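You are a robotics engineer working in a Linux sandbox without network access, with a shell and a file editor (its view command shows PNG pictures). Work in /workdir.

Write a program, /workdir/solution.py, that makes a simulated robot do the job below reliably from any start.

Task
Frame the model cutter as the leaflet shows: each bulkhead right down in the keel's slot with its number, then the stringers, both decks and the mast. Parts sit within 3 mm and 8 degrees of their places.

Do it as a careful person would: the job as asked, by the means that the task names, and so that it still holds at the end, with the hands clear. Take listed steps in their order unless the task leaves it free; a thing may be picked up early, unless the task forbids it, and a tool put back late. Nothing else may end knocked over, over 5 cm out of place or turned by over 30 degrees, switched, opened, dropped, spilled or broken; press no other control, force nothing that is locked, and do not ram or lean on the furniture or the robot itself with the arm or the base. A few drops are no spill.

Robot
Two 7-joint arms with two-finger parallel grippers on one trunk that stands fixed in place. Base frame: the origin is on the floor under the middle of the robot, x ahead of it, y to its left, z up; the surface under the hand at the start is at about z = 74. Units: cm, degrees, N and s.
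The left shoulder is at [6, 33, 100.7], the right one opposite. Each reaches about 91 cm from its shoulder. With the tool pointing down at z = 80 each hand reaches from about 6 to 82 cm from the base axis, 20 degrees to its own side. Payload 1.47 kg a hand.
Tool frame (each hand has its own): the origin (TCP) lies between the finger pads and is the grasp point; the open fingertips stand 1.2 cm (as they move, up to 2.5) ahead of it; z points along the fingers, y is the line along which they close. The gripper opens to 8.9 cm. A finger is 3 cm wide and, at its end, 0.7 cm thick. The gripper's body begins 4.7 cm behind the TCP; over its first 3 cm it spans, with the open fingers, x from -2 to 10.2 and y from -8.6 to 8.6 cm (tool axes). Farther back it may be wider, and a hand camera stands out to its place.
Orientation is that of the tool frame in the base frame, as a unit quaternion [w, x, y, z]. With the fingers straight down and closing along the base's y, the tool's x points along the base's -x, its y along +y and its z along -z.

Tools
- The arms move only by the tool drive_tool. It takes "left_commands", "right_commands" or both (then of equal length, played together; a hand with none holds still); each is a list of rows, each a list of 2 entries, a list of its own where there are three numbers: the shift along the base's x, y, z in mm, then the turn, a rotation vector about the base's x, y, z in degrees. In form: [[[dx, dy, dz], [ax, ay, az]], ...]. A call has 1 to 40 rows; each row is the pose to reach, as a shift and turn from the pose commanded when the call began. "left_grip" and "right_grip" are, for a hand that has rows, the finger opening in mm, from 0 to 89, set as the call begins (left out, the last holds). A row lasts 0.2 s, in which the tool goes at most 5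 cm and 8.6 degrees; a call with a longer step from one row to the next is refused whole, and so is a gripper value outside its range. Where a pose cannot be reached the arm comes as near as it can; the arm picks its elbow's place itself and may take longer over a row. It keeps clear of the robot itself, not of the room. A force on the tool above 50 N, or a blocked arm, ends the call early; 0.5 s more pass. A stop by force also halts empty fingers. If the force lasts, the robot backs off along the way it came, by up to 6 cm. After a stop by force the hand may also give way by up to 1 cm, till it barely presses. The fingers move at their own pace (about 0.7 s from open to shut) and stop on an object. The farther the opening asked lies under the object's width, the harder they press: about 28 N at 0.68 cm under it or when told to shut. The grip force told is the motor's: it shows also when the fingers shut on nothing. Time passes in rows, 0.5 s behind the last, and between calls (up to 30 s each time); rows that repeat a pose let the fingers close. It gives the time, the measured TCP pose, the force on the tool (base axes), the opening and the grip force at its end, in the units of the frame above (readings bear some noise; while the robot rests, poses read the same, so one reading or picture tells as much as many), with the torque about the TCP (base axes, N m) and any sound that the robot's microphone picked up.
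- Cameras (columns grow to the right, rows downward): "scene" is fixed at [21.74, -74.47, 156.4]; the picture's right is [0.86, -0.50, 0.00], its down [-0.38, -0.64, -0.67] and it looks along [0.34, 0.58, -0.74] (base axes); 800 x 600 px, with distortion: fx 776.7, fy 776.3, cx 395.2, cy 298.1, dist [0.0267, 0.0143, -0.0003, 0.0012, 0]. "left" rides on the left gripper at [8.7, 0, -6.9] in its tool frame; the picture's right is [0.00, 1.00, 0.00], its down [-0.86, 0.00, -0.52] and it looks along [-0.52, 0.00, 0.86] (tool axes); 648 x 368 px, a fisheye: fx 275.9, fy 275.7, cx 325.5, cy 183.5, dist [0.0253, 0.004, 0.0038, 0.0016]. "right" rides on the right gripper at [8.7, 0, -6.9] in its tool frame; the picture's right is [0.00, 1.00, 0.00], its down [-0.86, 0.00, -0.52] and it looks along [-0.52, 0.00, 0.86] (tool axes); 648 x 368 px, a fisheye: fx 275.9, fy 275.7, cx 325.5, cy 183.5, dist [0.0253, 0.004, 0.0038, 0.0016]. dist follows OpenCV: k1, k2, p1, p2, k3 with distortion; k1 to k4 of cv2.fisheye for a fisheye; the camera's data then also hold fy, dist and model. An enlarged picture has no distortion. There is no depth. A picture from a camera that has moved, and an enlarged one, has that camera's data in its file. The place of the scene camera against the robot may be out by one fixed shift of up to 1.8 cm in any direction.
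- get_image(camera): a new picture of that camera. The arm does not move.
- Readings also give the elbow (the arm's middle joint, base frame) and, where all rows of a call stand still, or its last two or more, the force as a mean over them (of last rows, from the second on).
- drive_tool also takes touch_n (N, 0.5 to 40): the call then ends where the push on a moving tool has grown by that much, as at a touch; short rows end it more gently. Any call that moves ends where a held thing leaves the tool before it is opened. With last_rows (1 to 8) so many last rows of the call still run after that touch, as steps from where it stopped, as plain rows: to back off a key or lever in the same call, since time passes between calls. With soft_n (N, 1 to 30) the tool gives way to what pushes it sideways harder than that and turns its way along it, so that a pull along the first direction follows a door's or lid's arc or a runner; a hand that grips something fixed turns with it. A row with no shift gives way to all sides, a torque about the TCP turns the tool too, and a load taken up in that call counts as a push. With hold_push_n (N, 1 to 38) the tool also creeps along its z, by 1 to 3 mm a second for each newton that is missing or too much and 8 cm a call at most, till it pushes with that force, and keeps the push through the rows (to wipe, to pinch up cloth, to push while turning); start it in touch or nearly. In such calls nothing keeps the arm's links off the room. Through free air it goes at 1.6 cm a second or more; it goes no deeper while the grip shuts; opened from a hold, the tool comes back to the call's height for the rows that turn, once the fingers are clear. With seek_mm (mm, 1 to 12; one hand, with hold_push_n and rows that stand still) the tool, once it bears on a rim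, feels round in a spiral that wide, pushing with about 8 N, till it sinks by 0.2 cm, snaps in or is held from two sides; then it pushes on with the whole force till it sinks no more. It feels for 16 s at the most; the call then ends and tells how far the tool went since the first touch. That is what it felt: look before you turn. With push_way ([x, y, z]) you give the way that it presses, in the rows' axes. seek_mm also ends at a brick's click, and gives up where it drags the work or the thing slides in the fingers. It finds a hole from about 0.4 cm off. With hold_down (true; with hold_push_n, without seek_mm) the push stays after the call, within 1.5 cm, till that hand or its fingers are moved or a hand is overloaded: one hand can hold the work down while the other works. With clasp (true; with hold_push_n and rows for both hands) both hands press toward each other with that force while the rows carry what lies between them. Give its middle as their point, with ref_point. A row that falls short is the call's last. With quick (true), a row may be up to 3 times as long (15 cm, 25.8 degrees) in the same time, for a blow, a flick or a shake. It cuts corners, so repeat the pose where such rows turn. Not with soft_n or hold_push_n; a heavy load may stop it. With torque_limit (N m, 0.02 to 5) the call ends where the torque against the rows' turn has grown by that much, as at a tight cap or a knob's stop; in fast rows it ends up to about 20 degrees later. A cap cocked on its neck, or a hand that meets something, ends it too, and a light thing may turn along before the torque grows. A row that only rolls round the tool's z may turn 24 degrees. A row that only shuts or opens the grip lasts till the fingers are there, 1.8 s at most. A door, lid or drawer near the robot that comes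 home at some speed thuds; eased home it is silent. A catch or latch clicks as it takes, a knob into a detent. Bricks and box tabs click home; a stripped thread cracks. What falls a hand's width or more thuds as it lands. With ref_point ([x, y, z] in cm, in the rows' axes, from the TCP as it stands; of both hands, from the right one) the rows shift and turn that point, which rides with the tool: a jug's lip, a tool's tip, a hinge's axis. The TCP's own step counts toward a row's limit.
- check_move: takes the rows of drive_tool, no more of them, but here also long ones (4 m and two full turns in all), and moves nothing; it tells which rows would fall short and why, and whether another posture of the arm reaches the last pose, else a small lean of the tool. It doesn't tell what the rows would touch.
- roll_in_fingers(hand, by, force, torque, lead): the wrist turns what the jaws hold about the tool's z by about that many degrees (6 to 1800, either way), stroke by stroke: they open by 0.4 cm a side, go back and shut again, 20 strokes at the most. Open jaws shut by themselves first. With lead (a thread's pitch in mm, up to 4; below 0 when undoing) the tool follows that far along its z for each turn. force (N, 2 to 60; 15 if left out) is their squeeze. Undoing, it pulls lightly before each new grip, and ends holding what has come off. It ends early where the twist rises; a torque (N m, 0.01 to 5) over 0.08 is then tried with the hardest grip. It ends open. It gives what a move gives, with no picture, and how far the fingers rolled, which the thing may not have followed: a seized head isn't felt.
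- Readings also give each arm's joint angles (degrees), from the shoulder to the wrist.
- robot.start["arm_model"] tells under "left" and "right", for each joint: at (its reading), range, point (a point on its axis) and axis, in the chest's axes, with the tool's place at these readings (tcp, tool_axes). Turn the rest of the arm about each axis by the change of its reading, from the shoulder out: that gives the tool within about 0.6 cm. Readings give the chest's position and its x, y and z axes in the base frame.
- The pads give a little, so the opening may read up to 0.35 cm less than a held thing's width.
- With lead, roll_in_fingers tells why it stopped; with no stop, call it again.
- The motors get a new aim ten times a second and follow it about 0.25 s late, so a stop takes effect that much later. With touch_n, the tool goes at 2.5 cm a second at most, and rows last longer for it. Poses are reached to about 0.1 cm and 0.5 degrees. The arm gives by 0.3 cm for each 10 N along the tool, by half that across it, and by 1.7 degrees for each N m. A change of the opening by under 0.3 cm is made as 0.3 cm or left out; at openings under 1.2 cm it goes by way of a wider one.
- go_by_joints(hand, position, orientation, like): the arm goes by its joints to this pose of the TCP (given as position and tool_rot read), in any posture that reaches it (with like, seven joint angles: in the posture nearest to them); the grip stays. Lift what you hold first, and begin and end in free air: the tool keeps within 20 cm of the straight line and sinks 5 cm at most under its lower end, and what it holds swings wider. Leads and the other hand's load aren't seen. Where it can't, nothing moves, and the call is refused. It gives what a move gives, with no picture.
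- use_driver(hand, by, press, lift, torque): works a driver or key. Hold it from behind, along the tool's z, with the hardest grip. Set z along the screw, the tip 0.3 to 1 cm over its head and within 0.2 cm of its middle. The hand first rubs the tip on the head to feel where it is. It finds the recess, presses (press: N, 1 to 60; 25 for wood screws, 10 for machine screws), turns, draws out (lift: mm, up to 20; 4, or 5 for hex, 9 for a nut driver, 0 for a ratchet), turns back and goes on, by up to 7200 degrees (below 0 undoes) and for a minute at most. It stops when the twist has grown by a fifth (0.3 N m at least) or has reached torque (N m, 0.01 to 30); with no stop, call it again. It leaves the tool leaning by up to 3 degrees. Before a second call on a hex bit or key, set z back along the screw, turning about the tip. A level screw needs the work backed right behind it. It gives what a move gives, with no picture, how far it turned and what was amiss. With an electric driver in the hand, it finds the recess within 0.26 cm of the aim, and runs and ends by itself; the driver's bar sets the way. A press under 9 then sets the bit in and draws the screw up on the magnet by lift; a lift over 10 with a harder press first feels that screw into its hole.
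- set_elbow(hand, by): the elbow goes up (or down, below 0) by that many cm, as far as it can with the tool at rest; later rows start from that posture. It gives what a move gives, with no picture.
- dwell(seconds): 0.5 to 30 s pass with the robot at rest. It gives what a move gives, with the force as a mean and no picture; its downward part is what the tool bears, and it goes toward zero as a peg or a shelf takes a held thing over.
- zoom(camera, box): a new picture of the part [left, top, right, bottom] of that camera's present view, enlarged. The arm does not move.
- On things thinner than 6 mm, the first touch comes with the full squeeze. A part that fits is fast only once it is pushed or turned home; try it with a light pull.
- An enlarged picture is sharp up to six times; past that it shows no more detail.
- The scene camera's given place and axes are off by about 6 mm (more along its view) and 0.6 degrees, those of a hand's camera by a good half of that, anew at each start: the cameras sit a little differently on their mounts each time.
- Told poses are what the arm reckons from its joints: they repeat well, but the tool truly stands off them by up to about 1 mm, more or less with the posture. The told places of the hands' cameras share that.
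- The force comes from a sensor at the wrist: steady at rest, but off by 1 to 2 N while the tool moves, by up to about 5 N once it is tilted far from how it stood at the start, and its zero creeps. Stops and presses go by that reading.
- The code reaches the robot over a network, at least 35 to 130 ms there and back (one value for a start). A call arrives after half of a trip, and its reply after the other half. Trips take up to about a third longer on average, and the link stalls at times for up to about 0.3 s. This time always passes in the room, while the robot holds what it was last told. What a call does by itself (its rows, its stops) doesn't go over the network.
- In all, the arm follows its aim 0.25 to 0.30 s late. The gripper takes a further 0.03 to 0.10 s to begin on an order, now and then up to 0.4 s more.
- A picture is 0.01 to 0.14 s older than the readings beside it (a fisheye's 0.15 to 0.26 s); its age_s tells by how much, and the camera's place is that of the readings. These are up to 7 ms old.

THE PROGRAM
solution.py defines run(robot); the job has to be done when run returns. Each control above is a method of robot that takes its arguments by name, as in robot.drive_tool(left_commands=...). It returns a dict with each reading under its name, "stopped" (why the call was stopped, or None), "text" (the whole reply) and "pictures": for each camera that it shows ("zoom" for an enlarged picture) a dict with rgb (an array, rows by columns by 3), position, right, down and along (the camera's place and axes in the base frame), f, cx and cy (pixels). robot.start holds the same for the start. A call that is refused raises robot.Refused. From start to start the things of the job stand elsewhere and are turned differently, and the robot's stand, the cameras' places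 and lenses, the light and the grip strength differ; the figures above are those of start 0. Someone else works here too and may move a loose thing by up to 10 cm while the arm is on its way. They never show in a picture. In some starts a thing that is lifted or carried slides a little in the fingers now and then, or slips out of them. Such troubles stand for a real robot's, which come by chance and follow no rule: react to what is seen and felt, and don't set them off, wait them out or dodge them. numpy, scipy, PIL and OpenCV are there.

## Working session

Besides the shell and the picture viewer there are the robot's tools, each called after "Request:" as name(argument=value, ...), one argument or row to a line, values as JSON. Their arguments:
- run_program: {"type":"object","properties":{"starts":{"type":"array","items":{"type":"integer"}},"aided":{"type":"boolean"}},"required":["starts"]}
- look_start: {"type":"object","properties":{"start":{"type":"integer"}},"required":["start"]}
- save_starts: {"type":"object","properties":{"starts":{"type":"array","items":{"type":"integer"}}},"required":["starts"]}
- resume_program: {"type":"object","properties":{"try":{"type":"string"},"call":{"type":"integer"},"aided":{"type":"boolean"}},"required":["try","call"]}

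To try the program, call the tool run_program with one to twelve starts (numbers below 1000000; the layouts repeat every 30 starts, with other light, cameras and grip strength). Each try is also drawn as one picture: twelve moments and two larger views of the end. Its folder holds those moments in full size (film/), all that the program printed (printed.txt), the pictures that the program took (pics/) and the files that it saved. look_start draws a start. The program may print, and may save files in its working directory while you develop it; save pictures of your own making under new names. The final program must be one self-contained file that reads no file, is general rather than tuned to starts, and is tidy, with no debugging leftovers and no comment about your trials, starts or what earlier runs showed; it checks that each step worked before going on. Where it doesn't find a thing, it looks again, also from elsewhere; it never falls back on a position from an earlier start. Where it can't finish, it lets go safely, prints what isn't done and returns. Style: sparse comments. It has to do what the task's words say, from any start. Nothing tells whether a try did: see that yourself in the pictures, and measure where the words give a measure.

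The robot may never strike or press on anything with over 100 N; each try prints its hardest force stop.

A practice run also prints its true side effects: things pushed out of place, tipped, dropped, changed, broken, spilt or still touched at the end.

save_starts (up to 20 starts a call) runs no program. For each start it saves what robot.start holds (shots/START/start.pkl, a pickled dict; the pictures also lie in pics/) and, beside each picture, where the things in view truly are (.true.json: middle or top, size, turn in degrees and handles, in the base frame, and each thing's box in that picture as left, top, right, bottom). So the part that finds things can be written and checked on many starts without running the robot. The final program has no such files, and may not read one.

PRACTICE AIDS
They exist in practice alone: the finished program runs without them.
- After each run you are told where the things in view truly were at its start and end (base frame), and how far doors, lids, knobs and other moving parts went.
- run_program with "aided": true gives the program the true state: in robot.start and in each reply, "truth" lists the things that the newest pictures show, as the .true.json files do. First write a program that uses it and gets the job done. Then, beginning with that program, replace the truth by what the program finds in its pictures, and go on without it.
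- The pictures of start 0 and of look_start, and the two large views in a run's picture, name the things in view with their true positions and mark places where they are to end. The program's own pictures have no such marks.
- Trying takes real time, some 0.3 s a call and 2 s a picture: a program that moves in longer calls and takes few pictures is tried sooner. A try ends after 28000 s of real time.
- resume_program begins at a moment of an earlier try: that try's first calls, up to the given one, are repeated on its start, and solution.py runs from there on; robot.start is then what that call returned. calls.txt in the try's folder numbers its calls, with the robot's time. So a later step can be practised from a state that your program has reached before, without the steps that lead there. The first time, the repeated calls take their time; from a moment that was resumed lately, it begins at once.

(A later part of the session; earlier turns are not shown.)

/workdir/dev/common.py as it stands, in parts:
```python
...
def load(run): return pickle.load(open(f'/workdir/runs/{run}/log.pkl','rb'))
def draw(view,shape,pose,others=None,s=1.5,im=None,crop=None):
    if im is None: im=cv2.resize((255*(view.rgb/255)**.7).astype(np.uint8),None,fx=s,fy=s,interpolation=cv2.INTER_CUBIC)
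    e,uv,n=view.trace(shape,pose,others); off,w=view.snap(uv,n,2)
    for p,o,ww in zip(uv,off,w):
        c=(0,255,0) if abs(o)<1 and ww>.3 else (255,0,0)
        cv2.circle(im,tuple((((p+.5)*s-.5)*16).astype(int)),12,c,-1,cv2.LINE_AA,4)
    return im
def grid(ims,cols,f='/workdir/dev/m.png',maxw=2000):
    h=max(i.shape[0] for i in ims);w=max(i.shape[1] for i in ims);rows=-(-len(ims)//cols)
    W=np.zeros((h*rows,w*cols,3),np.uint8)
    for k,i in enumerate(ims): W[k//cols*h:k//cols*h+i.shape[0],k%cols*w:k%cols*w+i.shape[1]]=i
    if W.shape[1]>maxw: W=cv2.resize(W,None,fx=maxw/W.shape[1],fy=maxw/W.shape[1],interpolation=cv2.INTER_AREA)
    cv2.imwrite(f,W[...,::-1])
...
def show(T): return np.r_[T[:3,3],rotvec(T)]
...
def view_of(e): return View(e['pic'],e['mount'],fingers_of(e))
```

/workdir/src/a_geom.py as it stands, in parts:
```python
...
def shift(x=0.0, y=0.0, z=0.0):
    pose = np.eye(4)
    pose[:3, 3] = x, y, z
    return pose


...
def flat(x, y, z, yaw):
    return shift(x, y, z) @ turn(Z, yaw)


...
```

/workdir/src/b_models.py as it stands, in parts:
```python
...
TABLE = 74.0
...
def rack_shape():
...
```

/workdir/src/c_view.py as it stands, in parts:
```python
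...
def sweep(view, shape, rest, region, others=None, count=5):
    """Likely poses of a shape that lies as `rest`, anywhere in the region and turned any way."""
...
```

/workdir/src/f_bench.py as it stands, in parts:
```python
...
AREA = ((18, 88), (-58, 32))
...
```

```bash
cd /workdir && cat src/c_view.py src/d_arm.py
```

```text
# ---------------------------------------------------------------- pictures and model fitting

def sample(image, uv):
    uv = np.asarray(uv, np.float32)
    count = uv.size // 2
    padded = np.zeros((-(-max(count, 1) // 1024) * 1024, 2), np.float32)
    padded[:count] = uv.reshape(-1, 2)
    values = cv2.remap(image, padded.reshape(-1, 1024, 2), None, cv2.INTER_LINEAR)
    return values.reshape(len(padded), -1)[:count].reshape(uv.shape[:-1] + image.shape[2:])


def pixels(lens, local):
    """Projects points given in the camera's frame."""
    if lens.get("model") == "fisheye":
        radius = np.hypot(local[..., 0], local[..., 1]) + 1e-9
        angle = np.arctan2(radius, local[..., 2])
        scale = angle * (1 + sum(k * angle ** (2 * n + 2) for n, k in enumerate(lens["dist"]))) / radius
    else:
        scale = 1 / np.maximum(local[..., 2], 1e-3)
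    return np.stack([lens["cx"] + lens["f"] * local[..., 0] * scale,
                     lens["cy"] + lens.get("fy", lens["f"]) * local[..., 1] * scale], -1)


class View:
    """One picture of a hand camera. `mount` is the camera's true pose in its told frame."""

    def __init__(self, picture, mount, screen=None):
        self.picture, self.mount, self.screen = picture, mount, screen
        self.told = frame_of(picture["position"], [picture["right"], picture["down"], picture["along"]])
        self.rgb = picture["rgb"].astype(np.float32)
        smooth = cv2.GaussianBlur(self.rgb, (0, 0), 0.8)
        self.du = cv2.Scharr(smooth, cv2.CV_32F, 1, 0, scale=1 / 32)
        self.dv = cv2.Scharr(smooth, cv2.CV_32F, 0, 1, scale=1 / 32)
        self.grain = max(0.35, float(np.median(np.linalg.norm(self.du[::3, ::3], axis=2))))

    @property
    def pose(self):
        return self.told @ self.mount

    def project(self, points):
        return pixels(self.picture, apply(inverse(self.pose), points))

    def covers(self, uv, margin=5):
        rows, columns = self.rgb.shape[:2]
        inside = np.all((uv > margin) & (uv < (columns - 1 - margin, rows - 1 - margin)), -1)
        if self.picture.get("model") == "fisheye":
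            inside &= np.hypot(uv[..., 0] - self.picture["cx"], uv[..., 1] - self.picture["cy"]) < 0.46 * columns
        return inside

    def shows(self, points, others=None):
        shown = self.covers(self.project(points))
        for screen in (self.screen, others):
            if screen is not None:
                shown[shown] = ~screen.hides(points[shown], self.pose[:3, 3])
        return shown

    def trace(self, shape, pose, others=None):
        """The shape's edges that show here: their rows, pixels and normals in the picture."""
        edges = shape.seen(apply(inverse(pose), self.pose[:3, 3]))
        edges = edges[self.shows(apply(pose, lifted(edges)), others)]
        uv = self.project(apply(pose, edges[:, 0]))
        along = unit(self.project(apply(pose, edges[:, 0] + 0.01 * edges[:, 1])) - uv)
        return edges, uv, along[:, ::-1] * (1, -1)

    def strength(self, uv, normal):
        """Contrast across an edge of this direction, in units of the picture's grain."""
        du, dv = sample(self.du, uv), sample(self.dv, uv)
        nu, nv = normal[..., :1].astype(np.float32), normal[..., 1:].astype(np.float32)
        across = np.linalg.norm(du * nu + dv * nv, axis=-1)
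        along = np.linalg.norm(dv * nu - du * nv, axis=-1)
        return np.maximum(across - along, 0) / self.grain

    def snap(self, uv, normal, reach):
        """How far along its normal each point is from an edge of the picture, and how clear that edge is."""
        steps = np.arange(-reach - 0.5, reach + 1, 0.5)
        profile = self.strength(uv[:, None] + steps[:, None] * normal[:, None], normal[:, None])
        before, here, after = profile[:, :-2], profile[:, 1:-1], profile[:, 2:]
        clear = here ** 2 / (here ** 2 + 16) * ((here >= before) & (here > after) & (here > 2))
        rank = clear * (here + 1e-3) ** 0.25 * np.exp(-(steps[1:-1] / reach) ** 2)
        best = (np.arange(len(uv)), rank.argmax(1))
        fraction = 0.5 * (after - before)[best] / (2 * here - before - after + 1e-6)[best]
        return steps[1:-1][best[1]] + 0.5 * np.clip(fraction, -1, 1), clear[best]


def solve(residuals, x, prior, scale):
    """Robust Gauss-Newton; residuals(x) gives the misses in pixels and their weights."""
    for _ in range(5):
        miss, weight = residuals(x)
        slope = np.stack([(residuals(x + 1e-4 * e)[0] - miss) / 1e-4 for e in np.eye(len(x))], 1)
        weight = weight / (1 + (miss / scale) ** 2) ** 2 * 0.1
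        normal = slope.T @ (slope * weight[:, None]) + np.diag(prior ** -2.0)
        x = x - np.linalg.solve(normal, slope.T @ (weight * miss) + x * prior ** -2.0)
    return x


def pairs(view, shape, pose, others, reach):
    edges, uv, normal = view.trace(shape, pose, others)
    offset, weight = view.snap(uv, normal, reach)
    return edges[:, 0], normal, (uv * normal).sum(1) + offset, weight


def fit(views, shape, pose, freedom, others=None, reaches=(6, 3, 2)):
    """Moves the pose onto the pictures' edges; `freedom` is the spread allowed in each of its six ways."""
    freedom = np.asarray(freedom, float)
    ways = np.eye(6)[freedom > 0]
    x = np.zeros(len(ways))
    for reach in reaches:
        found = [pairs(view, shape, pose @ twist(x @ ways), others, reach) for view in views]

        def residuals(x):
            moved = pose @ twist(x @ ways)
            return (np.concatenate([(view.project(apply(moved, points)) * normal).sum(1) - target
                                    for view, (points, normal, target, _) in zip(views, found)]),
                    np.concatenate([weight for *_, weight in found]))

        x = solve(residuals, x, freedom[freedom > 0], reach / 2)
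    return pose @ twist(x @ ways)


def support(views, shape, pose, others=None, within=1.0):
    """The share of the shape's edges that the pictures bear out, and how many were looked for."""
    hits = []
    for view in views:
        _, uv, normal = view.trace(shape, pose, others)
        offset, weight = view.snap(uv, normal, 2)
        hits.append((np.abs(offset) < within) & (weight > 0.3))
    hits = np.concatenate(hits)
    return hits.sum() / max(len(hits), 30), len(hits)


def hand_eye(found, shape, pose):
    """The camera's mount and the shape's level pose that explain its fitted poses, and the mean miss in cm."""
    seen = [view.trace(shape, fitted)[0][::10, 0] for view, fitted in found]

    def misses(x):
        return np.concatenate([apply(view.told @ twist(x[:6]) @ inverse(view.pose) @ fitted, points)
                               - apply(pose @ flat(x[6], x[7], 0, x[8]), points)
                               for (view, fitted), points in zip(found, seen)])

    x = least_squares(lambda x: np.r_[misses(x).ravel(), 0.3 * x[:6]], np.zeros(9)).x
    return twist(x[:6]), pose @ flat(x[6], x[7], 0, x[8]), np.linalg.norm(misses(x), axis=1).mean()


def nearby(view, shape, pose, moves, others=None, count=3):
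    """The poses, among these moves of the given one, whose edges lie best on the picture's."""
    edges, uv, normal = view.trace(shape, pose, others)
    if len(edges) < 10:
        return [pose]
    some = slice(None, None, 1 + len(edges) // 250)
    points, normal = edges[some, 0], normal[some]
    poses = pose @ np.array([twist(move) for move in moves])
    uv = view.project(points @ poses[:, :3, :3].transpose(0, 2, 1) + poses[:, None, :3, 3])
    strength = np.max([view.strength(uv + side * normal, normal) for side in (-1.5, 0, 1.5)], 0)
    score = (strength / (strength + 6)).mean(1)
    best = []
    while len(best) < count and score.max() > 0:
        best.append(score.argmax())
        score[np.linalg.norm(uv - uv[best[-1]], axis=2).mean(1) < 4] = 0
    return [poses[k] for k in best] or [pose]


def lattice(*ways):
    """All moves made of one value for each of the six ways."""
    return np.array(list(itertools.product(*[np.atleast_1d(way) for way in ways])), float)


def spread(limit, step):
    return np.arange(-round(limit / step), round(limit / step) + 1) * step


def edge_maps(image):
    """How clearly an edge runs through each cell, for normals 15 degrees apart."""
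    dx, dy = (cv2.Scharr(image, cv2.CV_32F, *way, scale=1 / 32) for way in ((0, 1), (1, 0)))
    xx, xy, yy = (dx * dx).sum(2), (dx * dy).sum(2), (dy * dy).sum(2)
    maps = []
    for angle in np.radians(np.arange(0, 180, 15)):
        c, s = float(np.cos(angle)), float(np.sin(angle))
        across = np.abs(xx * c * c + 2 * xy * c * s + yy * s * s)
        strength = np.maximum(np.sqrt(across) - 1.5 * np.sqrt(np.abs(xx + yy - across)), 0)
        clear = cv2.dilate(strength / (strength + 8), np.ones((2, 2), np.uint8))
        maps.append(clear - 0.5 * cv2.blur(clear, (15, 15)))
    return maps * 2


def redness(rgb):
    """High for mahogany; low for the mat, the table and the pale wood."""
    r, g, b = np.moveaxis(np.log(rgb + 6), -1, 0)
    return r - 1.6 * g + 0.6 * b


def mahogany_maps(image, cell):
    """How clearly mahogany ends in each cell, for outward normals 15 degrees apart."""
    red = cv2.GaussianBlur(redness(image), (0, 0), 0.7)
    maps = []
    for angle in np.radians(np.arange(0, 360, 15)):
        inside, outside = (cv2.warpAffine(red, np.c_[np.eye(2), offset / cell * vec(np.sin(angle), np.cos(angle))],
                                          red.shape[::-1]) for offset in (0.4, -0.9))
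        maps.append(np.tanh((inside - outside) / 0.15))
    return maps


def sweep(view, shape, rest, region, others=None, count=5):
    """Likely poses of a shape that lies as `rest`, anywhere in the region and turned any way."""
    lying = Shape().add(shape, rest)
    edges = lying.edges[(lying.edges[:, 2:, 2].max(1) > 0.99) & ~lying.hides(lifted(lying.edges), 1000 * Z)]
    normals = np.cross(edges[:, 1], Z)
    normals *= np.where((normals * edges[:, 2:].sum(1)).sum(1) < 0, -1, 1)[:, None]
    chosen = np.random.default_rng(0).permutation(len(edges))
    if shape.mahogany:
        chosen = chosen[~lying.hides((edges[:, 0] + normals)[chosen] * (1, 1, 0), 1000 * Z)]
    points, normals = edges[chosen[:120], 0], normals[chosen[:120]]
    radius = np.linalg.norm(points[:, :2], axis=1).max()
    cell = np.clip(radius / 40, 0.17, 0.4)
    rim = int(radius / cell) + 2
    xs, ys = (np.arange(low - rim * cell, high + rim * cell, cell) for low, high in region)
    bands, maps = np.round(points[:, 2] / 0.8), {}
    for band in set(bands):
        ground = np.stack(np.broadcast_arrays(xs[:, None], ys[None], np.median(points[bands == band, 2])), -1)
        image = cv2.GaussianBlur(sample(view.rgb, view.project(ground)), (0, 0), 0.5)
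        coarse = ground[1::3, 1::3]
        free = view.shows(coarse.reshape(-1, 3), others).reshape(coarse.shape[:2]).astype(np.float32)
        free = cv2.resize(cv2.erode(free, np.ones((3, 3), np.uint8)), image.shape[1::-1])
        maps[band] = [layer * free for layer in (mahogany_maps(image, cell) if shape.mahogany else edge_maps(image))]
    size = len(xs) - 2 * rim, len(ys) - 2 * rim
    peaks = []
    for yaw in np.arange(0, 360, np.degrees(2 * cell / radius)):
        corners = np.round(apply(turn(Z, yaw), points)[:, :2] / cell).astype(int) + rim
        bins = np.round((np.degrees(np.arctan2(normals[:, 1], normals[:, 0])) + yaw) / 15).astype(int) % 24
        score = np.zeros(size, np.float32)
        for (i, j), band, k in zip(corners, bands, bins):
            score += maps[band][k][i:i + size[0], j:j + size[1]]
        for _ in range(3):
            i, j = np.unravel_index(score.argmax(), size)
            peaks.append((score[i, j] / len(points), xs[i + rim], ys[j + rim], yaw))
            score[max(i - rim, 0):i + rim, max(j - rim, 0):j + rim] = 0
    best = []
    for score, x, y, yaw in sorted(peaks, reverse=True):
        if len(best) < count and all(np.hypot(x - a, y - b) > radius or abs(wrap(yaw - c)) > 20 for _, a, b, c in best):
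            best.append((score, x, y, yaw))
    return [(score, flat(x, y, 0, yaw) @ rest) for score, x, y, yaw in best]


# ---------------------------------------------------------------- the arms

class Trouble(Exception):
    """A step has not worked."""


class Chain:
    """An arm's joints. The third stays at zero, which keeps the elbow up."""

    def __init__(self, model, chest):
        self.rest = np.array(model["at"])
        self.limits = np.array(model["range"])
        self.points = apply(chest, model["point"])
        self.axes = unit(np.array(model["axis"]) @ chest[:3, :3].T)
        self.tool = chest @ frame_of(model["tcp"], model["tool_axes"])

    def forward(self, angles):
        pose, points, axes = np.eye(4), [], []
        for point, axis, change in zip(self.points, self.axes, angles - self.rest):
            points.append(apply(pose, point))
            axes.append(pose[:3, :3] @ axis)
            step = turn(axis, change)
            step[:3, 3] = point - step[:3, :3] @ point
            pose = pose @ step
        return pose @ self.tool, np.array(points), np.array(axes)

    def posture(self, goal):
        """Joint angles for this pose of the tool, or None where the arm would be near a limit."""
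        shoulder = self.points[0]
        wrist = goal[:3, 3] - 24.7 * goal[:3, 2] - shoulder
        if np.linalg.norm(wrist) > 73:
            return None
        angles = vec(-np.sign(shoulder[1]) * heading(wrist), 10, 0, 100, 0, 70, 0)
        free = [0, 1, 3, 4, 5, 6]
        for step in range(40):
            pose, points, axes = self.forward(angles)
            error = np.r_[goal[:3, 3] - pose[:3, 3], 20 * np.radians(rotvec(goal @ inverse(pose)))]
            if step == 0:
                angles[6] += np.degrees(error[3:] @ axes[6] / 20)
                continue
            if np.abs(error).max() < 0.02:
                angles[6] = wrap(angles[6])
                room = np.minimum(angles - self.limits[:, 0], self.limits[:, 1] - angles)
                return angles if room.min() > 8 and angles[3] > 32 else None
            slope = np.hstack([np.cross(axes, pose[:3, 3] - points), 20 * axes]).T[:, free]
            change = np.degrees(np.linalg.solve(slope.T @ slope + 0.5 * np.eye(6), slope.T @ error))
            angles[free] += change * min(1, 20 / np.abs(change).max())
        return None


def downward(yaw, lean=0.0):
    """Fingers down; a lean above zero swings them away from the camera's side."""
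    return turn(Z, yaw) @ turn(Y, 180 - lean)


def tip_length(opening):
    return 2.5 - 1.3 * (opening / 8.9) ** 2.5


def hand_boxes(opening):
    """The hand as boxes in the tool frame: rows of lower and upper corners."""
    tip, inner = tip_length(opening), opening / 2
    boxes = [((-2, -inner - 4.4, -7.7), (10.2, inner + 4.4, -4.7)), ((-4.5, -6.5, -30), (12, 6.5, -7.7))]
    for width, back, front in ((0.72, tip - 0.7, tip), (1.3, tip - 3.2, tip - 0.6), (3.0, tip - 5, tip - 3.2),
                               (4.4, -4.7, tip - 5)):
        boxes += [((-1.55, inner, back), (1.55, inner + width, front)),
                  ((-1.55, -inner - width, back), (1.55, -inner, front))]
    return np.array(boxes)


class Arm:
    def __init__(self, robot, side, readings):
        self.robot, self.side, self.readings = robot, side, readings
        chest = frame_of(readings["chest position"], readings["chest axes"])
        self.chain = Chain(readings["arm_model"][side], chest)
        self.mount = np.eye(4)
        self.aim = self.pose
        self.eye = inverse(self.pose) @ View(readings["pictures"][side], self.mount).told
        self.lens = readings["pictures"][side]
        self.calibrated = False

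    @property
    def pose(self):
        w, x, y, z = self.readings[self.side + "_tool_rot"]
        return frame_of(self.readings[self.side + "_position"], Rotation.from_quat([x, y, z, w]).as_matrix().T)

    @property
    def angles(self):
        return np.array(self.readings[self.side + "_joint angles"])

    @property
    def opening(self):
        return self.readings[self.side + "_gripper_width"]

    @property
    def force(self):
        return np.array(self.readings[self.side + "_ft_force"])

    def call(self, control, **arguments):
        try:
            reply = getattr(self.robot, control)(**arguments)
        except self.robot.Refused as refusal:
            raise Trouble(f"the robot refused a move: {refusal}") from refusal
        self.readings.update(reply)
        return reply

    def drive(self, rows, goal, opening=None, **options):
        """Plays rows of six numbers and tells why they stopped, if they did."""
        options[self.side + "_commands"] = [[(10 * row[:3]).tolist(), row[3:].tolist()] for row in rows]
        if opening is not None:
            options[self.side + "_grip"] = float(np.clip(10 * opening, 0, 89))
        stopped = self.call("drive_tool", **options)["stopped"]
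        distance, angle = gap(self.pose, goal)
        self.aim = self.pose if stopped or distance > 0.3 or angle > 1.5 else goal
        return stopped

    def move(self, goal, pace=2.5, settle=2, **options):
        """Goes straight to the pose, by `pace` cm a row."""
        while True:
            start = self.aim
            change = np.r_[goal[:3, 3] - start[:3, 3], rotvec(goal @ inverse(start))]
            count = int(np.ceil(max(np.linalg.norm(change[:3]) / pace, np.linalg.norm(change[3:]) / 7, 1)))
            rows = [change * k / count for k in range(1, count + 1)]
            if count + settle <= 40:
                return self.drive(rows + [change] * settle, goal, **options)
            stopped = self.drive(rows[:30], shift(*rows[29][:3]) @ turned(start, turn(rows[29][3:])), **options)
            if stopped:
                return stopped

    def grip(self, opening):
        return self.drive([np.zeros(6)] * 2, self.aim, opening)

    def swing(self, goal, angles):
        """Goes to the pose by the joints, through free air."""
        x, y, z, w = Rotation.from_matrix(goal[:3, :3]).as_quat().tolist()
        stopped = self.call("go_by_joints", hand=self.side, position=goal[:3, 3].tolist(), orientation=[w, x, y, z],
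                            like=angles.tolist())["stopped"]
        self.aim = self.pose if stopped or gap(self.pose, goal)[0] > 0.3 else goal
        return stopped

    def facing(self, point, distance, attitude):
        """The pose of the tool, turned as `attitude`, that has the point in the middle of the picture."""
        return shift(*(point - attitude[:3, :3] @ apply(self.eye, distance * Z))) @ turned(np.eye(4), attitude)

    def look(self, points=None):
        """A picture, enlarged to these points if there are any."""
        if points is None:
            picture = self.call("get_image", camera=self.side)["pictures"][self.side]
        else:
            uv = pixels(self.lens, apply(inverse(self.pose @ self.eye @ self.mount), points))
            rows, columns = self.lens["rgb"].shape[:2]
            half = np.clip(np.ptp(uv, axis=0).max() / 2 + 12, 60, 150)
            middle = np.clip((uv.min(0) + uv.max(0)) / 2, half, (columns - half, rows - half))
            box = np.r_[middle - half, middle + half].astype(int).tolist()
            picture = self.call("zoom", camera=self.side, box=box)["pictures"]["zoom"]
        fingers = Shape()
        for low, high in hand_boxes(self.opening)[2:]:
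            fingers.block(rectangle(low[0] - 0.1, high[0] + 0.1, low[1] - 0.06, high[1] + 0.06), low[2], high[2] + 0.1)
        return View(picture, self.mount, Shape().add(fingers, self.pose))
```

```bash
cd /workdir && cat src/e_things.py src/f_bench.py; cat dev/rec.py dev/e5.py dev/common.py dev/lg.py
```

```text
# ---------------------------------------------------------------- things and how they can be held

class Thing:
    """`offset` is its pose on its holder (an arm, the rack or the keel), or in the base frame if it has none."""

    def __init__(self, name, shape):
        self.name, self.shape = name, shape
        self.holder = self.offset = None

    @property
    def pose(self):
        return self.offset if self.holder is None else self.holder.pose @ self.offset

    def put(self, pose, holder=None):
        self.holder, self.offset = holder, pose if holder is None else inverse(holder.pose) @ pose


class Part(Thing):
    """`places` are the poses on the keel that all mean the same; it meets its seat `entry` cm above them."""

    def __init__(self, name, shape, places, entry, grips):
        super().__init__(name, shape)
        self.places, self.entry, self.grips = places, entry, grips


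Grip = collections.namedtuple("Grip", "cost tool width")


def grips_at(tips, yaws, width, cost=0.0):
    """Grips whose fingers end no lower than this point of the part."""
    return [Grip(cost + abs(lean) / 10, shift(*tips) @ shift(z=1.3 * abs(np.sin(np.radians(lean))))
                 @ downward(yaw, lean) @ shift(z=-tip_length(width)), width)
            for yaw in yaws for lean in (0, 12, -12, 24, -24)]


def bulkhead(number):
    grips = grips_at((0, 0, -1.9), (0, 180), 0.5)
    if BULKHEADS[number][0] > 8:
        grips += grips_at((2.6, 0, -1.9), (0, 180), 0.5, 1.5) + grips_at((-2.6, 0, -1.9), (0, 180), 0.5, 1.5)
    places = [flat(slot_of(number), 0, DECK_LEVEL, yaw) for yaw in (90, -90)]
    return Part(f"bulkhead {number}", bulkhead_shape(number), places, BULKHEADS[number][1] - 2.2, grips)


def stringer(name, side):
    grips = [grip for x in (2, -2, 6, -6) for grip in grips_at((x, 0, 0.2), (0, 180), 0.8, abs(x) / 4)]
    return Part(name, stringer_shape(), [flat(0, 2.8 * side, DECK_LEVEL - 0.7, yaw) for yaw in (0, 180)], 0.7, grips)


def deck(name, half_outline, house, middle):
    grips = grips_at((house, 0, 0.45), (0, 180), 2.8) + grips_at((house, 0, 0.45), (90, -90), 3.7, 0.5)
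    return Part(name, deck_shape(half_outline, house), [shift(middle, 0, DECK_LEVEL)], 0.6, grips)


def mast():
    yaws = range(0, 360, 45)
    return Part("mast", mast_shape(), [flat(-2, 0, 7.0, yaw) for yaw in yaws], 1.6, grips_at((0, 0, 9.3), yaws, 0.8))


def together(things, frame=np.eye(4), edges=False):
    """The things as one shape, in this frame."""
    shape = Shape()
    for thing in things:
        shape.add(thing.shape, inverse(frame) @ thing.pose, edges)
    return shape


def level(pose, z=TABLE):
    return flat(pose[0, 3], pose[1, 3], z, heading(pose[:3, 0]))


def clearance(boxes, pose, points):
    """How far the nearest of the points is from boxes that are given in the frame `pose`."""
    local = apply(inverse(pose), points)
    local = local[np.all((local > boxes[:, 0].min(0) - 3) & (local < boxes[:, 1].max(0) + 3), 1), None]
    return np.maximum(boxes[:, 0] - local, local - boxes[:, 1]).max(2).min(initial=3)


def box_corners(boxes):
    return np.array([corner for box in boxes for corner in itertools.product(*box.T)])


# ---------------------------------------------------------------- the bench: moving about and finding things

AREA = ((18, 88), (-58, 32))
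SPOTS = [(52, -14), (40, -14), (54, -40), (40, -38), (70, -40), (52, 14), (40, 12), (68, 14), (64, -14)]
CRUISE = TABLE + 15.5


class Bench:
    def __init__(self, robot):
        readings = dict(robot.start)
        self.right, self.left = self.arms = [Arm(robot, side, readings) for side in ("right", "left")]
        self.keel, self.rack = Thing("keel", keel_shape()), Thing("rack", rack_shape())
        self.bulkheads = [bulkhead(number) for number in BULKHEADS]
        self.stringers = [stringer("first stringer", 1), stringer("second stringer", -1)]
        self.decks = [deck("fore deck", [(-3.7, 0.8), (-1.1, 2.5), (3.7, 3.8)], 1.75, -14.7),
                      deck("aft deck", [(-3.5, 4.4), (1.3, 3.4), (3.5, 2.6)], -1.55, 14.5)]
        self.mast = mast()
        self.parts = self.bulkheads + self.stringers + self.decks + [self.mast]

    def known(self, *but):
        return [thing for thing in [self.keel, self.rack] + self.parts if thing.offset is not None and thing not in but]

    def on(self, holder):
        return [part for part in self.parts if part.holder is holder]

    def obstacles(self, *but):
        standing = [thing for thing in self.known(*but) if thing.holder not in self.arms]
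        return together(standing, edges=True).edges[:, 0]

    def outline(self, arm):
        """The hand and its load as boxes in the tool frame."""
        loads = [apply(part.offset, part.shape.corners()) for part in self.on(arm)]
        return np.concatenate([hand_boxes(arm.opening)] + [[(load.min(0), load.max(0))] for load in loads])

    def overreach(self, points):
        """How far the points go into the room behind the keel, where the leaflets stand."""
        if self.keel.offset is None:
            return -np.inf
        return np.max(points[:, 0] - self.keel.pose[0, 3] - 10 - 0.45 * (points[:, 2] - TABLE))

    def gate(self, arm, pose, higher, nearer):
        """A pose in free air over this one, and the posture there."""
        corners = box_corners(self.outline(arm))
        lowest = apply(pose, box_corners(hand_boxes(arm.opening)))[:, 2].min()
        pose = shift(z=max(CRUISE + higher - lowest, 0)) @ pose
        pose = shift(-max(self.overreach(apply(pose, corners)) + nearer, 0)) @ pose
        inward = unit((arm.chain.points[0] - pose[:3, 3]) * (1, 1, 0))
        for back in (0, 2, 4, 7, 10):
            angles = arm.chain.posture(shift(*back * inward) @ pose)
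            if angles is not None:
                return shift(*back * inward) @ pose, angles
        return None, None

    def travel(self, arm, goal):
        """Takes the hand and its load to the pose, over everything on the bench."""
        boxes, points = self.outline(arm), self.obstacles()
        corners = box_corners(boxes)
        for higher, nearer in sorted(itertools.product((0, 2, 4, 7, 10, 14), (0.5, 4, 8)), key=sum):
            (start, first), (end, last) = self.gate(arm, arm.aim, higher, nearer), self.gate(arm, goal, higher, nearer)
            if end is None:
                continue
            if start is None or gap(start, arm.aim)[0] < 0.3:
                start, first = arm.aim, arm.angles
            path = [arm.chain.forward(first + share * (last - first))[0] for share in np.linspace(0, 1, 25)]
            if all(clearance(boxes, pose, points) > 1.2 and self.overreach(apply(pose, corners)) < 1.5
                   for pose in path[1:]):
                break
        else:
            raise Trouble("there is no free way for the arm")
        stopped = start is not arm.aim and arm.move(start, settle=0)
        stopped = stopped or arm.swing(end, last) or arm.move(goal)
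        if stopped:
            raise Trouble(f"the {arm.side} arm was stopped on its way: {stopped}")

    def park(self, arm):
        rest = shift(38, np.sign(arm.chain.points[0, 1]) * 44, TABLE + 34) @ downward(180)
        if gap(arm.pose, rest)[0] > 2:
            self.travel(arm, rest)

    def take_turn(self, arm):
        self.park(self.left if arm is self.right else self.right)

    def viewpoint(self, arm, point, distance, yaws, lean=0):
        """Brings the camera to face the point, with the first of these yaws that the arm can take."""
        outward = unit((point - arm.chain.points[0]) * (1, 1, 0))
        points = self.obstacles()
        for tilt, yaw in itertools.product((0, 12, -12, 24, 36), yaws):
            pose = arm.facing(point, distance, turn(np.cross(outward, Z), tilt) @ downward(yaw, lean))
            if arm.chain.posture(pose) is not None and clearance(self.outline(arm), pose, points) > 1.5:
                self.take_turn(arm)
                self.travel(arm, pose)
                return True
        return False

    def nearer_arm(self, point):
        return min(self.arms, key=lambda arm: np.linalg.norm(point - arm.chain.points[0]) - 15 * (arm is self.right))

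    def body(self, thing):
        """The thing with all that stands on it, in its own frame, and the rest of the bench."""
        riders = self.on(thing)
        shape = Shape().add(thing.shape)
        for part in riders:
            shape.add(part.shape, part.offset, edges=thing is self.rack)
        return shape, together(self.known(thing, *riders))

    def track(self, view, thing, need=0.55):
        """Corrects the pose of a thing that stands about where it was; tells whether it is there."""
        shape, others = self.body(thing)
        start = level(thing.pose)
        for moves in (None, lattice(spread(1.2, 0.1), spread(1.2, 0.1), 0, 0, 0, spread(3, 1.5))):
            guesses = [start] if moves is None else nearby(view, shape, start, moves, others)
            poses = [fit([view], shape, guess, (0.5, 0.5, 0.1, 0.2, 0.2, 1.5), others) for guess in guesses]
            share, pose = max(((support([view], shape, pose, others)[0], pose) for pose in poses), key=first_item)
            if share > (need + 0.15 if moves is None else need):
                thing.put(pose)
                return True
        return False

    def spot(self, arm, view, thing):
        """Searches a wide picture for the thing and checks what it finds in an enlarged one."""
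        shape, others = self.body(thing)
        loose = (0.5, 0.5, 0.3, 0.5, 0.5, 3)
        found = []
        for score, pose in sweep(view, thing.shape, shift(z=TABLE), AREA, others):
            if score > 0.3:
                pose = nearby(view, shape, pose, lattice(spread(1.2, 0.3), spread(0.9, 0.3), 0, 0, 0, (-2, 0, 2)),
                              others, 1)[0]
                pose = fit([view], shape, pose, loose, others, (4, 2))
                found.append((support([view], shape, pose, others)[0], pose))
        for share, pose in sorted(found, key=first_item, reverse=True)[:2]:
            corners = apply(pose, thing.shape.corners())
            if share < 0.4 or view.covers(view.project(corners)).mean() < 0.6:
                continue
            views = [arm.look(corners)] if np.ptp(view.project(corners), axis=0).max() < 220 else [view]
            pose = fit(views, shape, pose, loose, others)
            if support(views, shape, pose, others, 1.2)[0] > (0.5 if thing is self.rack else 0.72):
                thing.put(level(pose))
                return True
        return False

    def hunt(self, things, near=None):
        """Looks for the things from one place over the bench after another."""
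        spots = SPOTS if near is None else [near[:2]] + sorted(SPOTS, key=lambda spot: np.hypot(*(spot - near[:2])))
        missing = list(things)
        for (yaws, distance), spot in itertools.product((((180,), 40), ((90, -90), 33)), spots):
            point = vec(*spot, TABLE)
            arm = self.nearer_arm(point)
            if self.viewpoint(arm, point, distance, yaws, -25):
                view = arm.look()
                missing = [thing for thing in missing if not self.spot(arm, view, thing)]
            if not missing:
                return
        raise Trouble("cannot find the " + " and the ".join(thing.name for thing in missing))

    def calibrate(self, arm):
        """Finds how the camera sits on its hand from pictures of the keel taken all round."""
        for _ in range(3):
            shape, others = self.body(self.keel)
            ends = apply(self.keel.pose, [(-11, 0, 4), (11, 0, 4)])
            point = min(ends, key=lambda end: np.linalg.norm(end - arm.chain.points[0]))
            bearing = heading(point - arm.chain.points[0]) + 180
            found = []
            for yaw in (bearing - 135, bearing - 45, bearing + 45, bearing + 135):
                if not self.viewpoint(arm, point, 27, (yaw, yaw + 20, yaw - 20)):
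                    continue
                view = arm.look(point + 10 * np.r_[np.eye(3), -np.eye(3)])
                moves = lattice(spread(1.6, 0.1), spread(1.6, 0.1), (-0.5, 0, 0.5), 0, 0, 0)
                poses = [fit([view], shape, guess, (1, 1, 1, 1, 1, 2), others, (8, 4, 2))
                         for guess in nearby(view, shape, level(self.keel.pose), moves, others)]
                share, pose = max(((support([view], shape, pose, others)[0], pose) for pose in poses), key=first_item)
                if share > 0.6:
                    found.append((view, pose))
            if len(found) >= 3:
                mount, pose, miss = hand_eye(found, shape, level(self.keel.pose))
                if miss < 0.15:
                    arm.mount[:], arm.calibrated = mount, True
                    self.keel.put(pose)
                    return
            self.hunt([self.keel], self.keel.pose[:3, 3])
        raise Trouble(f"the {arm.side} camera's pictures of the keel do not agree")

    def read_rack(self):
        """Tells by their outlines which bulkhead stands where in the rack."""
        stands = [shift(x, y, 0.8) for x in (-11.8, 0, 11.8) for y in (-4.8, 0, 4.8)]
        scores = np.zeros((9, 9))
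        for column in range(3):
            own = range(3 * column, 3 * column + 3)
            point = apply(self.rack.pose @ stands[own[1]], 4 * Z)
            arm, across = self.nearer_arm(point), heading(self.rack.pose[:3, 1])
            if not self.viewpoint(arm, point, 28, sorted((across, across + 180), key=lambda yaw: -abs(wrap(yaw)))):
                raise Trouble("cannot look at the rack")
            view = arm.look(point + 8 * np.r_[np.eye(3), -np.eye(3)])
            for k, (j, part) in itertools.product(own, enumerate(self.bulkheads)):
                pose = self.rack.pose @ stands[k] @ shift(z=BULKHEADS[j + 1][1])
                others = Shape().add(self.rack.shape, self.rack.pose, edges=False)
                guess = nearby(view, part.shape, pose, lattice(spread(1, 0.1), spread(1, 0.1), 0, 0, 0, 0), others, 1)[0]
                pose = fit([view], part.shape, guess, (0.3, 0.3, 0.05, 0.5, 0.5, 2), others, (4, 2))
                scores[k, j] = support([view], part.shape, pose, others)[0]
        rows, columns = linear_sum_assignment(-scores)
        self.scores = scores
        if scores[rows, columns].min() < 0.5:
            raise Trouble("cannot tell the bulkheads apart")
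        for k, j in zip(rows, columns):
            self.bulkheads[j].put(self.rack.pose @ stands[k] @ shift(z=BULKHEADS[j + 1][1]), self.rack)

    def survey(self):
        for arm in self.arms:
            arm.grip(8.9)
        self.mast.holder, self.mast.offset = None, None
        self.hunt([self.keel, self.rack] + self.stringers + self.decks)
        self.mast.put(self.rack.pose @ shift(19, 4.8, 0.8), self.rack)
        self.calibrate(self.right)
        self.read_rack()


import pickle as _pk, time as _time
LOG=[]
_look=Arm.look
def _rec(self,points=None,tag=None):
    import sys
    v=_look(self,points)
    LOG.append(dict(tag=tag or sys._getframe(1).f_code.co_name,hand=self.side,pic=v.picture,mount=self.mount.copy(),tool=self.pose,opening=self.opening,time=self.readings['time'],truth=self.readings.get('truth')))
    v.index=len(LOG)-1
    return v
Arm.look=_rec
def save(): _pk.dump(LOG,open('log.pkl','wb'))
np.set_printoptions(precision=2,suppress=True,linewidth=200)
def show(T): return np.r_[T[:3,3],rotvec(T)]
_he=hand_eye
def hand_eye(f,s,p):
    r=_he(f,s,p); print('he',len(f),show(r[0]),show(r[1]),round(r[2],3)); return r
def run(robot):
    b=Bench(robot); t0=_time.process_time()
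    try:
        b.survey(); b.calibrate(b.left)
        for t in b.known(*b.bulkheads): print(t.name,show(t.pose))
        print(np.sort(b.scores,1)[:,-2:].T, b.scores.argmax(1)+1)
    finally:
        save(); print(len(LOG),'pics',b.right.readings['time'],_time.process_time()-t0)
import pickle,sys,os,time,glob
for f in sorted(glob.glob('/workdir/src/[a-z]_*.py')): exec(compile(open(f).read(),f,'exec'))
np.set_printoptions(precision=3,suppress=True,linewidth=170)
def load(run): return pickle.load(open(f'/workdir/runs/{run}/log.pkl','rb'))
def draw(view,shape,pose,others=None,s=1.5,im=None,crop=None):
    if im is None: im=cv2.resize((255*(view.rgb/255)**.7).astype(np.uint8),None,fx=s,fy=s,interpolation=cv2.INTER_CUBIC)
    e,uv,n=view.trace(shape,pose,others); off,w=view.snap(uv,n,2)
    for p,o,ww in zip(uv,off,w):
        c=(0,255,0) if abs(o)<1 and ww>.3 else (255,0,0)
        cv2.circle(im,tuple((((p+.5)*s-.5)*16).astype(int)),12,c,-1,cv2.LINE_AA,4)
    return im
def grid(ims,cols,f='/workdir/dev/m.png',maxw=2000):
    h=max(i.shape[0] for i in ims);w=max(i.shape[1] for i in ims);rows=-(-len(ims)//cols)
    W=np.zeros((h*rows,w*cols,3),np.uint8)
    for k,i in enumerate(ims): W[k//cols*h:k//cols*h+i.shape[0],k%cols*w:k%cols*w+i.shape[1]]=i
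    if W.shape[1]>maxw: W=cv2.resize(W,None,fx=maxw/W.shape[1],fy=maxw/W.shape[1],interpolation=cv2.INTER_AREA)
    cv2.imwrite(f,W[...,::-1])
def ortho(view,frame,ra,rb,s=60):
    ga=np.arange(ra[0],ra[1],1/s); gb=np.arange(rb[1],rb[0],-1/s)
    P=np.stack(np.broadcast_arrays(ga[None],gb[:,None],0.),-1)
    uv=view.project(apply(frame,P)).astype(np.float32)
    return cv2.remap(view.rgb,uv,None,cv2.INTER_CUBIC),view.covers(uv,1)
def ruled(im,ra,rb,s,step=1.):
    im=(255*(np.clip(im,0,255)/255.)**.7).astype(np.uint8); ov=im.copy()
    for x in np.arange(np.ceil(ra[0]),ra[1],step):
        a=int(round((x-ra[0])*s)); cv2.line(ov,(a,0),(a,im.shape[0]),(0,255,255),1)
        for i in (im,ov): cv2.putText(i,f'{x:g}',(a+2,12),0,.4,(255,255,0))
    for y in np.arange(np.ceil(rb[0]),rb[1],step):
        a=int(round((rb[1]-y)*s)); cv2.line(ov,(0,a),(im.shape[1],a),(0,255,255),1)
        for i in (im,ov): cv2.putText(i,f'{y:g}',(2,a-2),0,.4,(255,255,0))
    return cv2.addWeighted(im,.7,ov,.3,0)
def shape_fit(views,poses,build,q,keys,reach=2,rounds=2,verbose=True):
    """Refines the parameters of a shape, the views and poses held fixed."""
    q=dict(q)
    for _ in range(rounds):
        s=build(q); counts=[]
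        orig=Shape._edge
        def rec(self,a,b,f,g):
            r=orig(self,a,b,f,g); counts.append(len(r)); return r
        Shape._edge=rec; s=build(q); Shape._edge=orig
        def again(qq):
            it=iter(counts)
            def fixed(self,a,b,f,g):
                n=next(it); rows=np.empty((n,4,3)); rows[:,0]=a+(np.arange(n)[:,None]+.5)/n*(b-a); rows[:,1:]=unit(b-a),f,g; return rows
            Shape._edge=fixed; r=build(qq); Shape._edge=orig; return r.edges[:,0]
        P0=s.edges[:,0]; D=np.stack([(again({**q,k:q[k]+1e-3})-P0)/1e-3 for k in keys],-1)
        idx={tuple(r.ravel().round(6)):i for i,r in enumerate(s.edges)}
        F=[]
        for v,T in zip(views,poses):
            e,uv,n=v.trace(s,T); off,w=v.snap(uv,n,reach)
            F.append((np.array([idx[tuple(r.ravel().round(6))] for r in e],int),n,(uv*n).sum(1)+off,w))
        def res(x):
            P=P0+D@x
            return np.concatenate([(v.project(apply(T,P[i]))*n).sum(1)-t for v,T,(i,n,t,w) in zip(views,poses,F)]),np.concatenate([f[3] for f in F])
        x=solve(res,np.zeros(len(keys)),np.full(len(keys),.3),reach/2)
        for k,d in zip(keys,x): q[k]+=d
    if verbose: print({k:round(float(q[k]),3) for k in keys})
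    return q
def calib(views,shape,pose,mount,reaches=(12,8,4,2),prior=None):
    prior=vec(2,2,.01,.01,.01,3, .5,.5,.5,.6,.6,.6) if prior is None else prior
    x=np.zeros(12); m0=mount.copy()
    for reach in reaches:
        mount[:]=m0@twist(x[6:]); F=[pairs(v,shape,pose@twist(x[:6]),None,reach) for v in views]
        def res(x):
            mount[:]=m0@twist(x[6:]); T=pose@twist(x[:6])
            return np.concatenate([(v.project(apply(T,p))*n).sum(1)-t for v,(p,n,t,w) in zip(views,F)]),np.concatenate([f[3] for f in F])
        x=solve(res,x,prior,reach/2)
    mount[:]=m0@twist(x[6:])
    return pose@twist(x[:6])
def show(T): return np.r_[T[:3,3],rotvec(T)]
import json
def truth(s):
    T={}
    for c in ('scene','left','right'):
        for t in json.load(open(f'/workdir/shots/{s%30}/pics/000_{c}.true.json'))['things']: T[(t['name'],tuple(t['centre']))]=t
    return list(T.values())
def fingers_of(e):
    f=Shape()
    for low,high in hand_boxes(e['opening'])[2:]: f.block(rectangle(low[0]-.1,high[0]+.1,low[1]-.06,high[1]+.06),low[2],high[2]+.1)
    return Shape().add(f,e['tool'])
def view_of(e): return View(e['pic'],e['mount'],fingers_of(e))
import sys,pickle,numpy as np
from PIL import Image
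# usage: lg.py run cols tagprefix [scale]
L=pickle.load(open(f'/workdir/runs/{sys.argv[1]}/log.pkl','rb')); cols=int(sys.argv[2])
ims=[Image.fromarray(e['pic']['rgb']) for e in L if any(e['tag'].startswith(t) for t in sys.argv[3].split(','))]
w=max(i.width for i in ims);h=max(i.height for i in ims)
rows=(len(ims)+cols-1)//cols
W=Image.new('RGB',(w*cols,h*rows))
for k,i in enumerate(ims): W.paste(i,((k%cols)*w,(k//cols)*h))
if W.width>2000: W=W.resize((2000,int(W.height*2000/W.width)),Image.LANCZOS)
W.save('/workdir/dev/m.png')
```

View /workdir/start0/pics/000_scene.png

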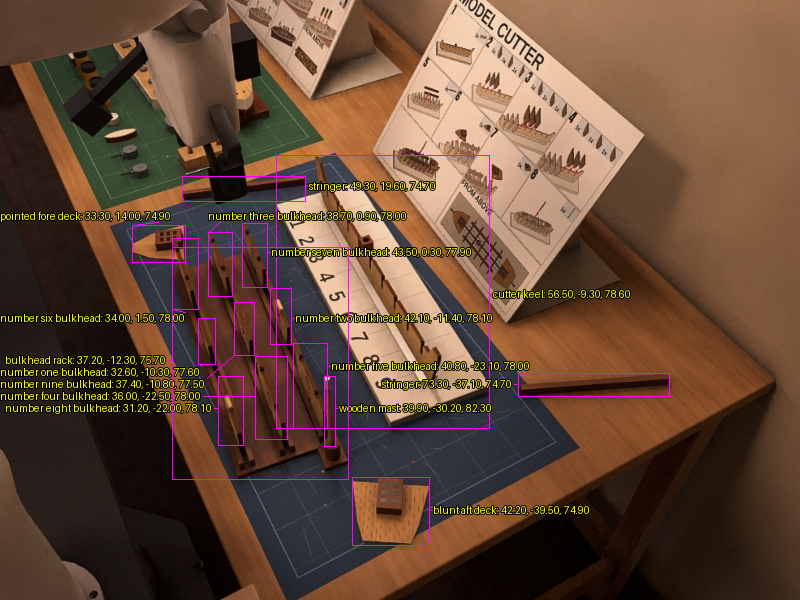

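```bash
cd /workdir && ls runs runs/009_start16 && cat runs/009_start16/printed.txt | tail -20 && python dev/lg.py 009_start16 3 read_rack && python -c "
import json
d=json.load(open('shots/16/pics/000_scene.true.json'))
print(d.keys())
for t in d['things']: print(t)
"
```

```text
runs:
002_start1
004_start2
005_start29
006_start24
007_start17
008_start0
008_start1
008_start13
008_start14
008_start16
008_start22
008_start24
008_start27
008_start3
008_start5
008_start7
008_start8
009_start16
009_start22

runs/009_start16:
calls.txt
film
film.png
log.pkl
pics
printed.txt
solution.py
he 4 [-0.13 -0.09 -0.3  -0.11  0.25  0.17] [ 51.73 -16.66  74.     0.     0.   -87.78] 0.023
18 pics 63.3 17.167477757
Traceback (most recent call last):
  File "solution.py", line 1039, in run
    b.survey(); b.calibrate(b.left)
    ~~~~~~~~^^
  File "solution.py", line 1017, in survey
    self.read_rack()
    ~~~~~~~~~~~~~~^^
  File "solution.py", line 1006, in read_rack
    raise Trouble("cannot tell the bulkheads apart")
<run_path>.Trouble: cannot tell the bulkheads apart
dict_keys(['time_s', 'things'])
{'name': 'cutter keel', 'centre': [51.6, -16.7, 78.6], 'size': [43.0, 13.6, 9.2], 'yaw': -88.0, 'tilt': 0, 'foot_top_z': [74.0, 83.2], 'box': [314, 136, 523, 459]}
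{'name': 'number one bulkhead', 'centre': [25.9, -14.5, 77.6], 'size': [4.8, 0.5, 5.6], 'yaw': -92.0, 'tilt': 0, 'foot_top_z': [74.8, 80.4], 'box': [184, 277, 198, 327]}
{'name': 'number two bulkhead', 'centre': [35.5, -14.9, 78.1], 'size': [7.2, 0.5, 6.7], 'yaw': -92.0, 'tilt': 0, 'foot_top_z': [74.8, 81.5], 'box': [263, 254, 279, 315]}
{'name': 'number three bulkhead', 'centre': [31.1, -2.9, 78.0], 'size': [9.0, 0.5, 6.4], 'yaw': -92.0, 'tilt': 0, 'foot_top_z': [74.8, 81.2], 'box': [214, 185, 230, 254]}
{'name': 'number four bulkhead', 'centre': [30.3, -26.5, 78.0], 'size': [10.0, 0.5, 6.4], 'yaw': -92.0, 'tilt': 0, 'foot_top_z': [74.8, 81.2], 'box': [232, 327, 252, 419]}
{'name': 'number five bulkhead', 'centre': [35.1, -26.7, 78.0], 'size': [10.6, 0.5, 6.4], 'yaw': -92.0, 'tilt': 0, 'foot_top_z': [74.8, 81.2], 'box': [275, 318, 288, 367]}
{'name': 'number six bulkhead', 'centre': [26.3, -2.8, 78.0], 'size': [10.3, 0.5, 6.4], 'yaw': -92.0, 'tilt': 0, 'foot_top_z': [74.8, 81.2], 'box': [176, 187, 193, 266]}
{'name': 'number seven bulkhead', 'centre': [35.8, -3.1, 77.9], 'size': [9.6, 0.5, 6.3], 'yaw': -92.0, 'tilt': 0, 'foot_top_z': [74.8, 81.1], 'box': [251, 178, 267, 250]}
{'name': 'number eight bulkhead', 'centre': [25.5, -26.3, 78.1], 'size': [8.4, 0.5, 6.6], 'yaw': -92.0, 'tilt': 0, 'foot_top_z': [74.8, 81.4], 'box': [189, 343, 207, 419]}
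{'name': 'number nine bulkhead', 'centre': [30.7, -14.7, 77.5], 'size': [6.6, 0.5, 5.5], 'yaw': -92.0, 'tilt': 0, 'foot_top_z': [74.8, 80.3], 'box': [224, 265, 239, 322]}
{'name': 'stringer', 'centre': [42.0, 17.0, 74.7], 'size': [19.0, 0.8, 1.4], 'yaw': -11.0, 'tilt': 0, 'foot_top_z': [74.0, 75.4], 'box': [218, 126, 347, 142]}
{'name': 'stringer', 'centre': [49.4, -44.2, 74.7], 'size': [19.0, 0.8, 1.4], 'yaw': 0.0, 'tilt': 0, 'foot_top_z': [74.0, 75.4], 'box': [365, 471, 542, 526]}
{'name': 'pointed fore deck', 'centre': [26.5, 12.4, 74.9], 'size': [7.4, 7.6, 1.8], 'yaw': -174.0, 'tilt': 0, 'foot_top_z': [74.0, 75.8], 'box': [150, 160, 208, 200]}
{'name': 'blunt aft deck', 'centre': [27.0, -41.2, 74.9], 'size': [7.0, 8.8, 1.8], 'yaw': -97.0, 'tilt': 0, 'foot_top_z': [74.0, 75.8], 'box': [194, 487, 279, 564]}
{'name': 'wooden mast', 'centre': [34.8, -33.8, 82.3], 'size': [0.8, 0.8, 15.0], 'yaw': 88.0, 'tilt': 0, 'foot_top_z': [74.8, 89.8], 'box': [282, 365, 301, 436]}
{'name': 'mast', 'centre': [39.4, 24.8, 80.5], 'size': [0.7, 0.7, 12.2], 'yaw': -90.0, 'tilt': 0, 'foot_top_z': [74.4, 86.6], 'box': [247, 49, 258, 96]}
```

View /workdir/dev/m.png

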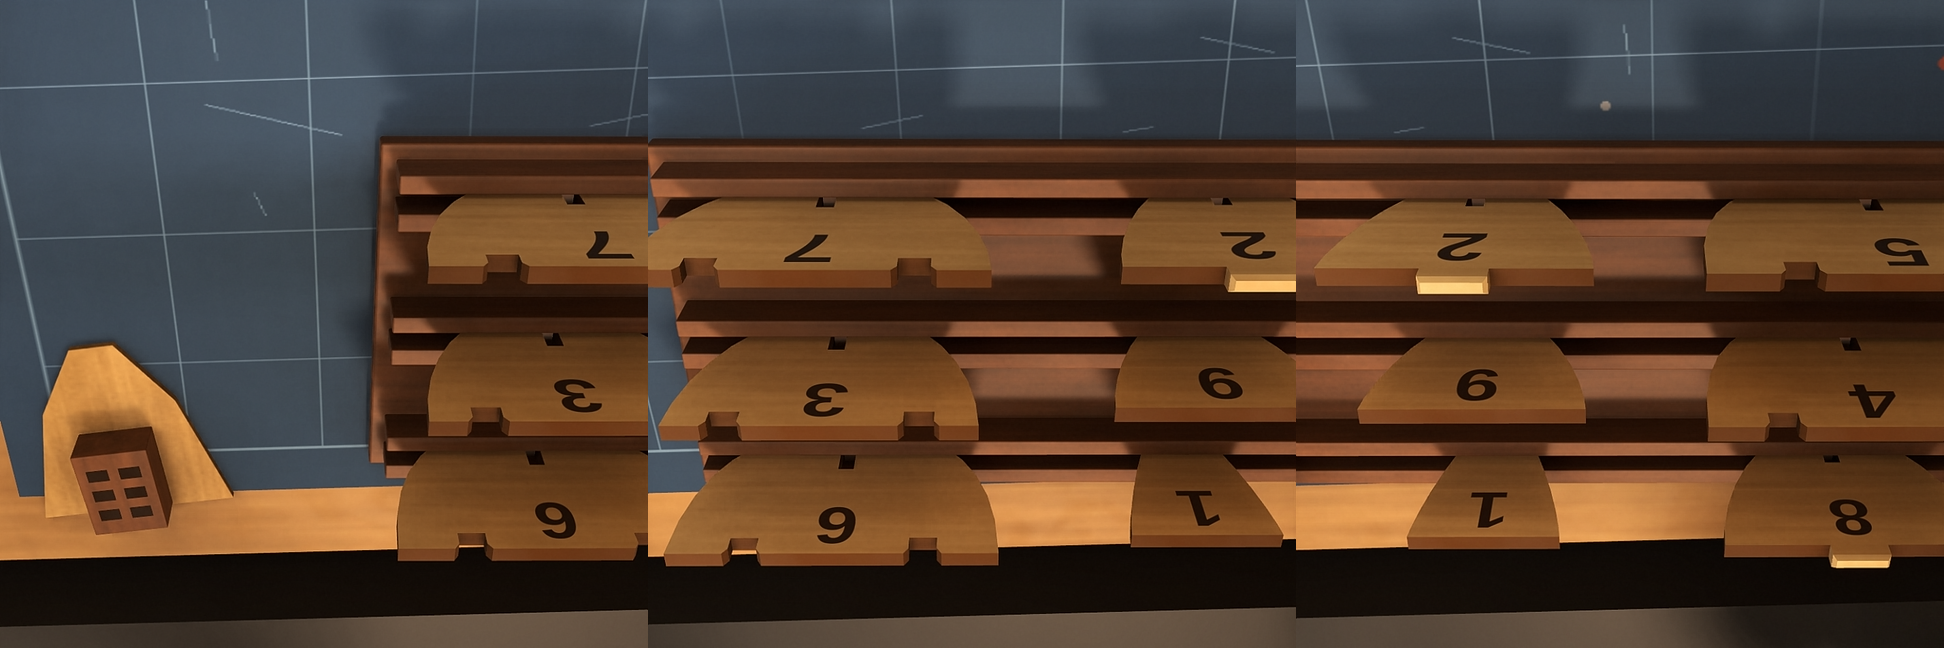

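```bash
cd /workdir && cat > dev/t.py <<'E'
exec(open('/workdir/dev/common.py').read())
L=load('009_start16')
print([(i,e['tag'],e['hand']) for i,e in enumerate(L)])
rs=rack_shape(); ims=[]
T=flat(30.7,-14.7,74,-92)
for e in L[:3]:
    v=view_of(e)
    im=draw(v,rs,T)
    ims.append(im)
    if e['tag']=='hunt':
        for sc,p in sweep(v,rs,shift(z=TABLE),AREA): print(round(sc,2),show(p))
grid(ims,2)
E
python dev/t.py
```

```text
[(0, 'hunt', 'right'), (1, 'spot', 'right'), (2, 'spot', 'right'), (3, 'spot', 'right'), (4, 'spot', 'right'), (5, 'hunt', 'right'), (6, 'spot', 'right'), (7, 'hunt', 'right'), (8, 'spot', 'right'), (9, 'hunt', 'right'), (10, 'spot', 'right'), (11, 'calibrate', 'right'), (12, 'calibrate', 'right'), (13, 'calibrate', 'right'), (14, 'calibrate', 'right'), (15, 'read_rack', 'right'), (16, 'read_rack', 'right'), (17, 'read_rack', 'right')]
0.48 [66.8   29.2   74.     0.     0.    89.895]
0.48 [ 31.6   -18.8    74.      0.      0.     87.702]
0.46 [37.2  31.2  74.    0.    0.   94.28]
0.45 [ 32.     -7.2    74.     -0.     -0.    -92.508]
0.35 [44.4 13.6 74.   0.   0.   0. ]
```

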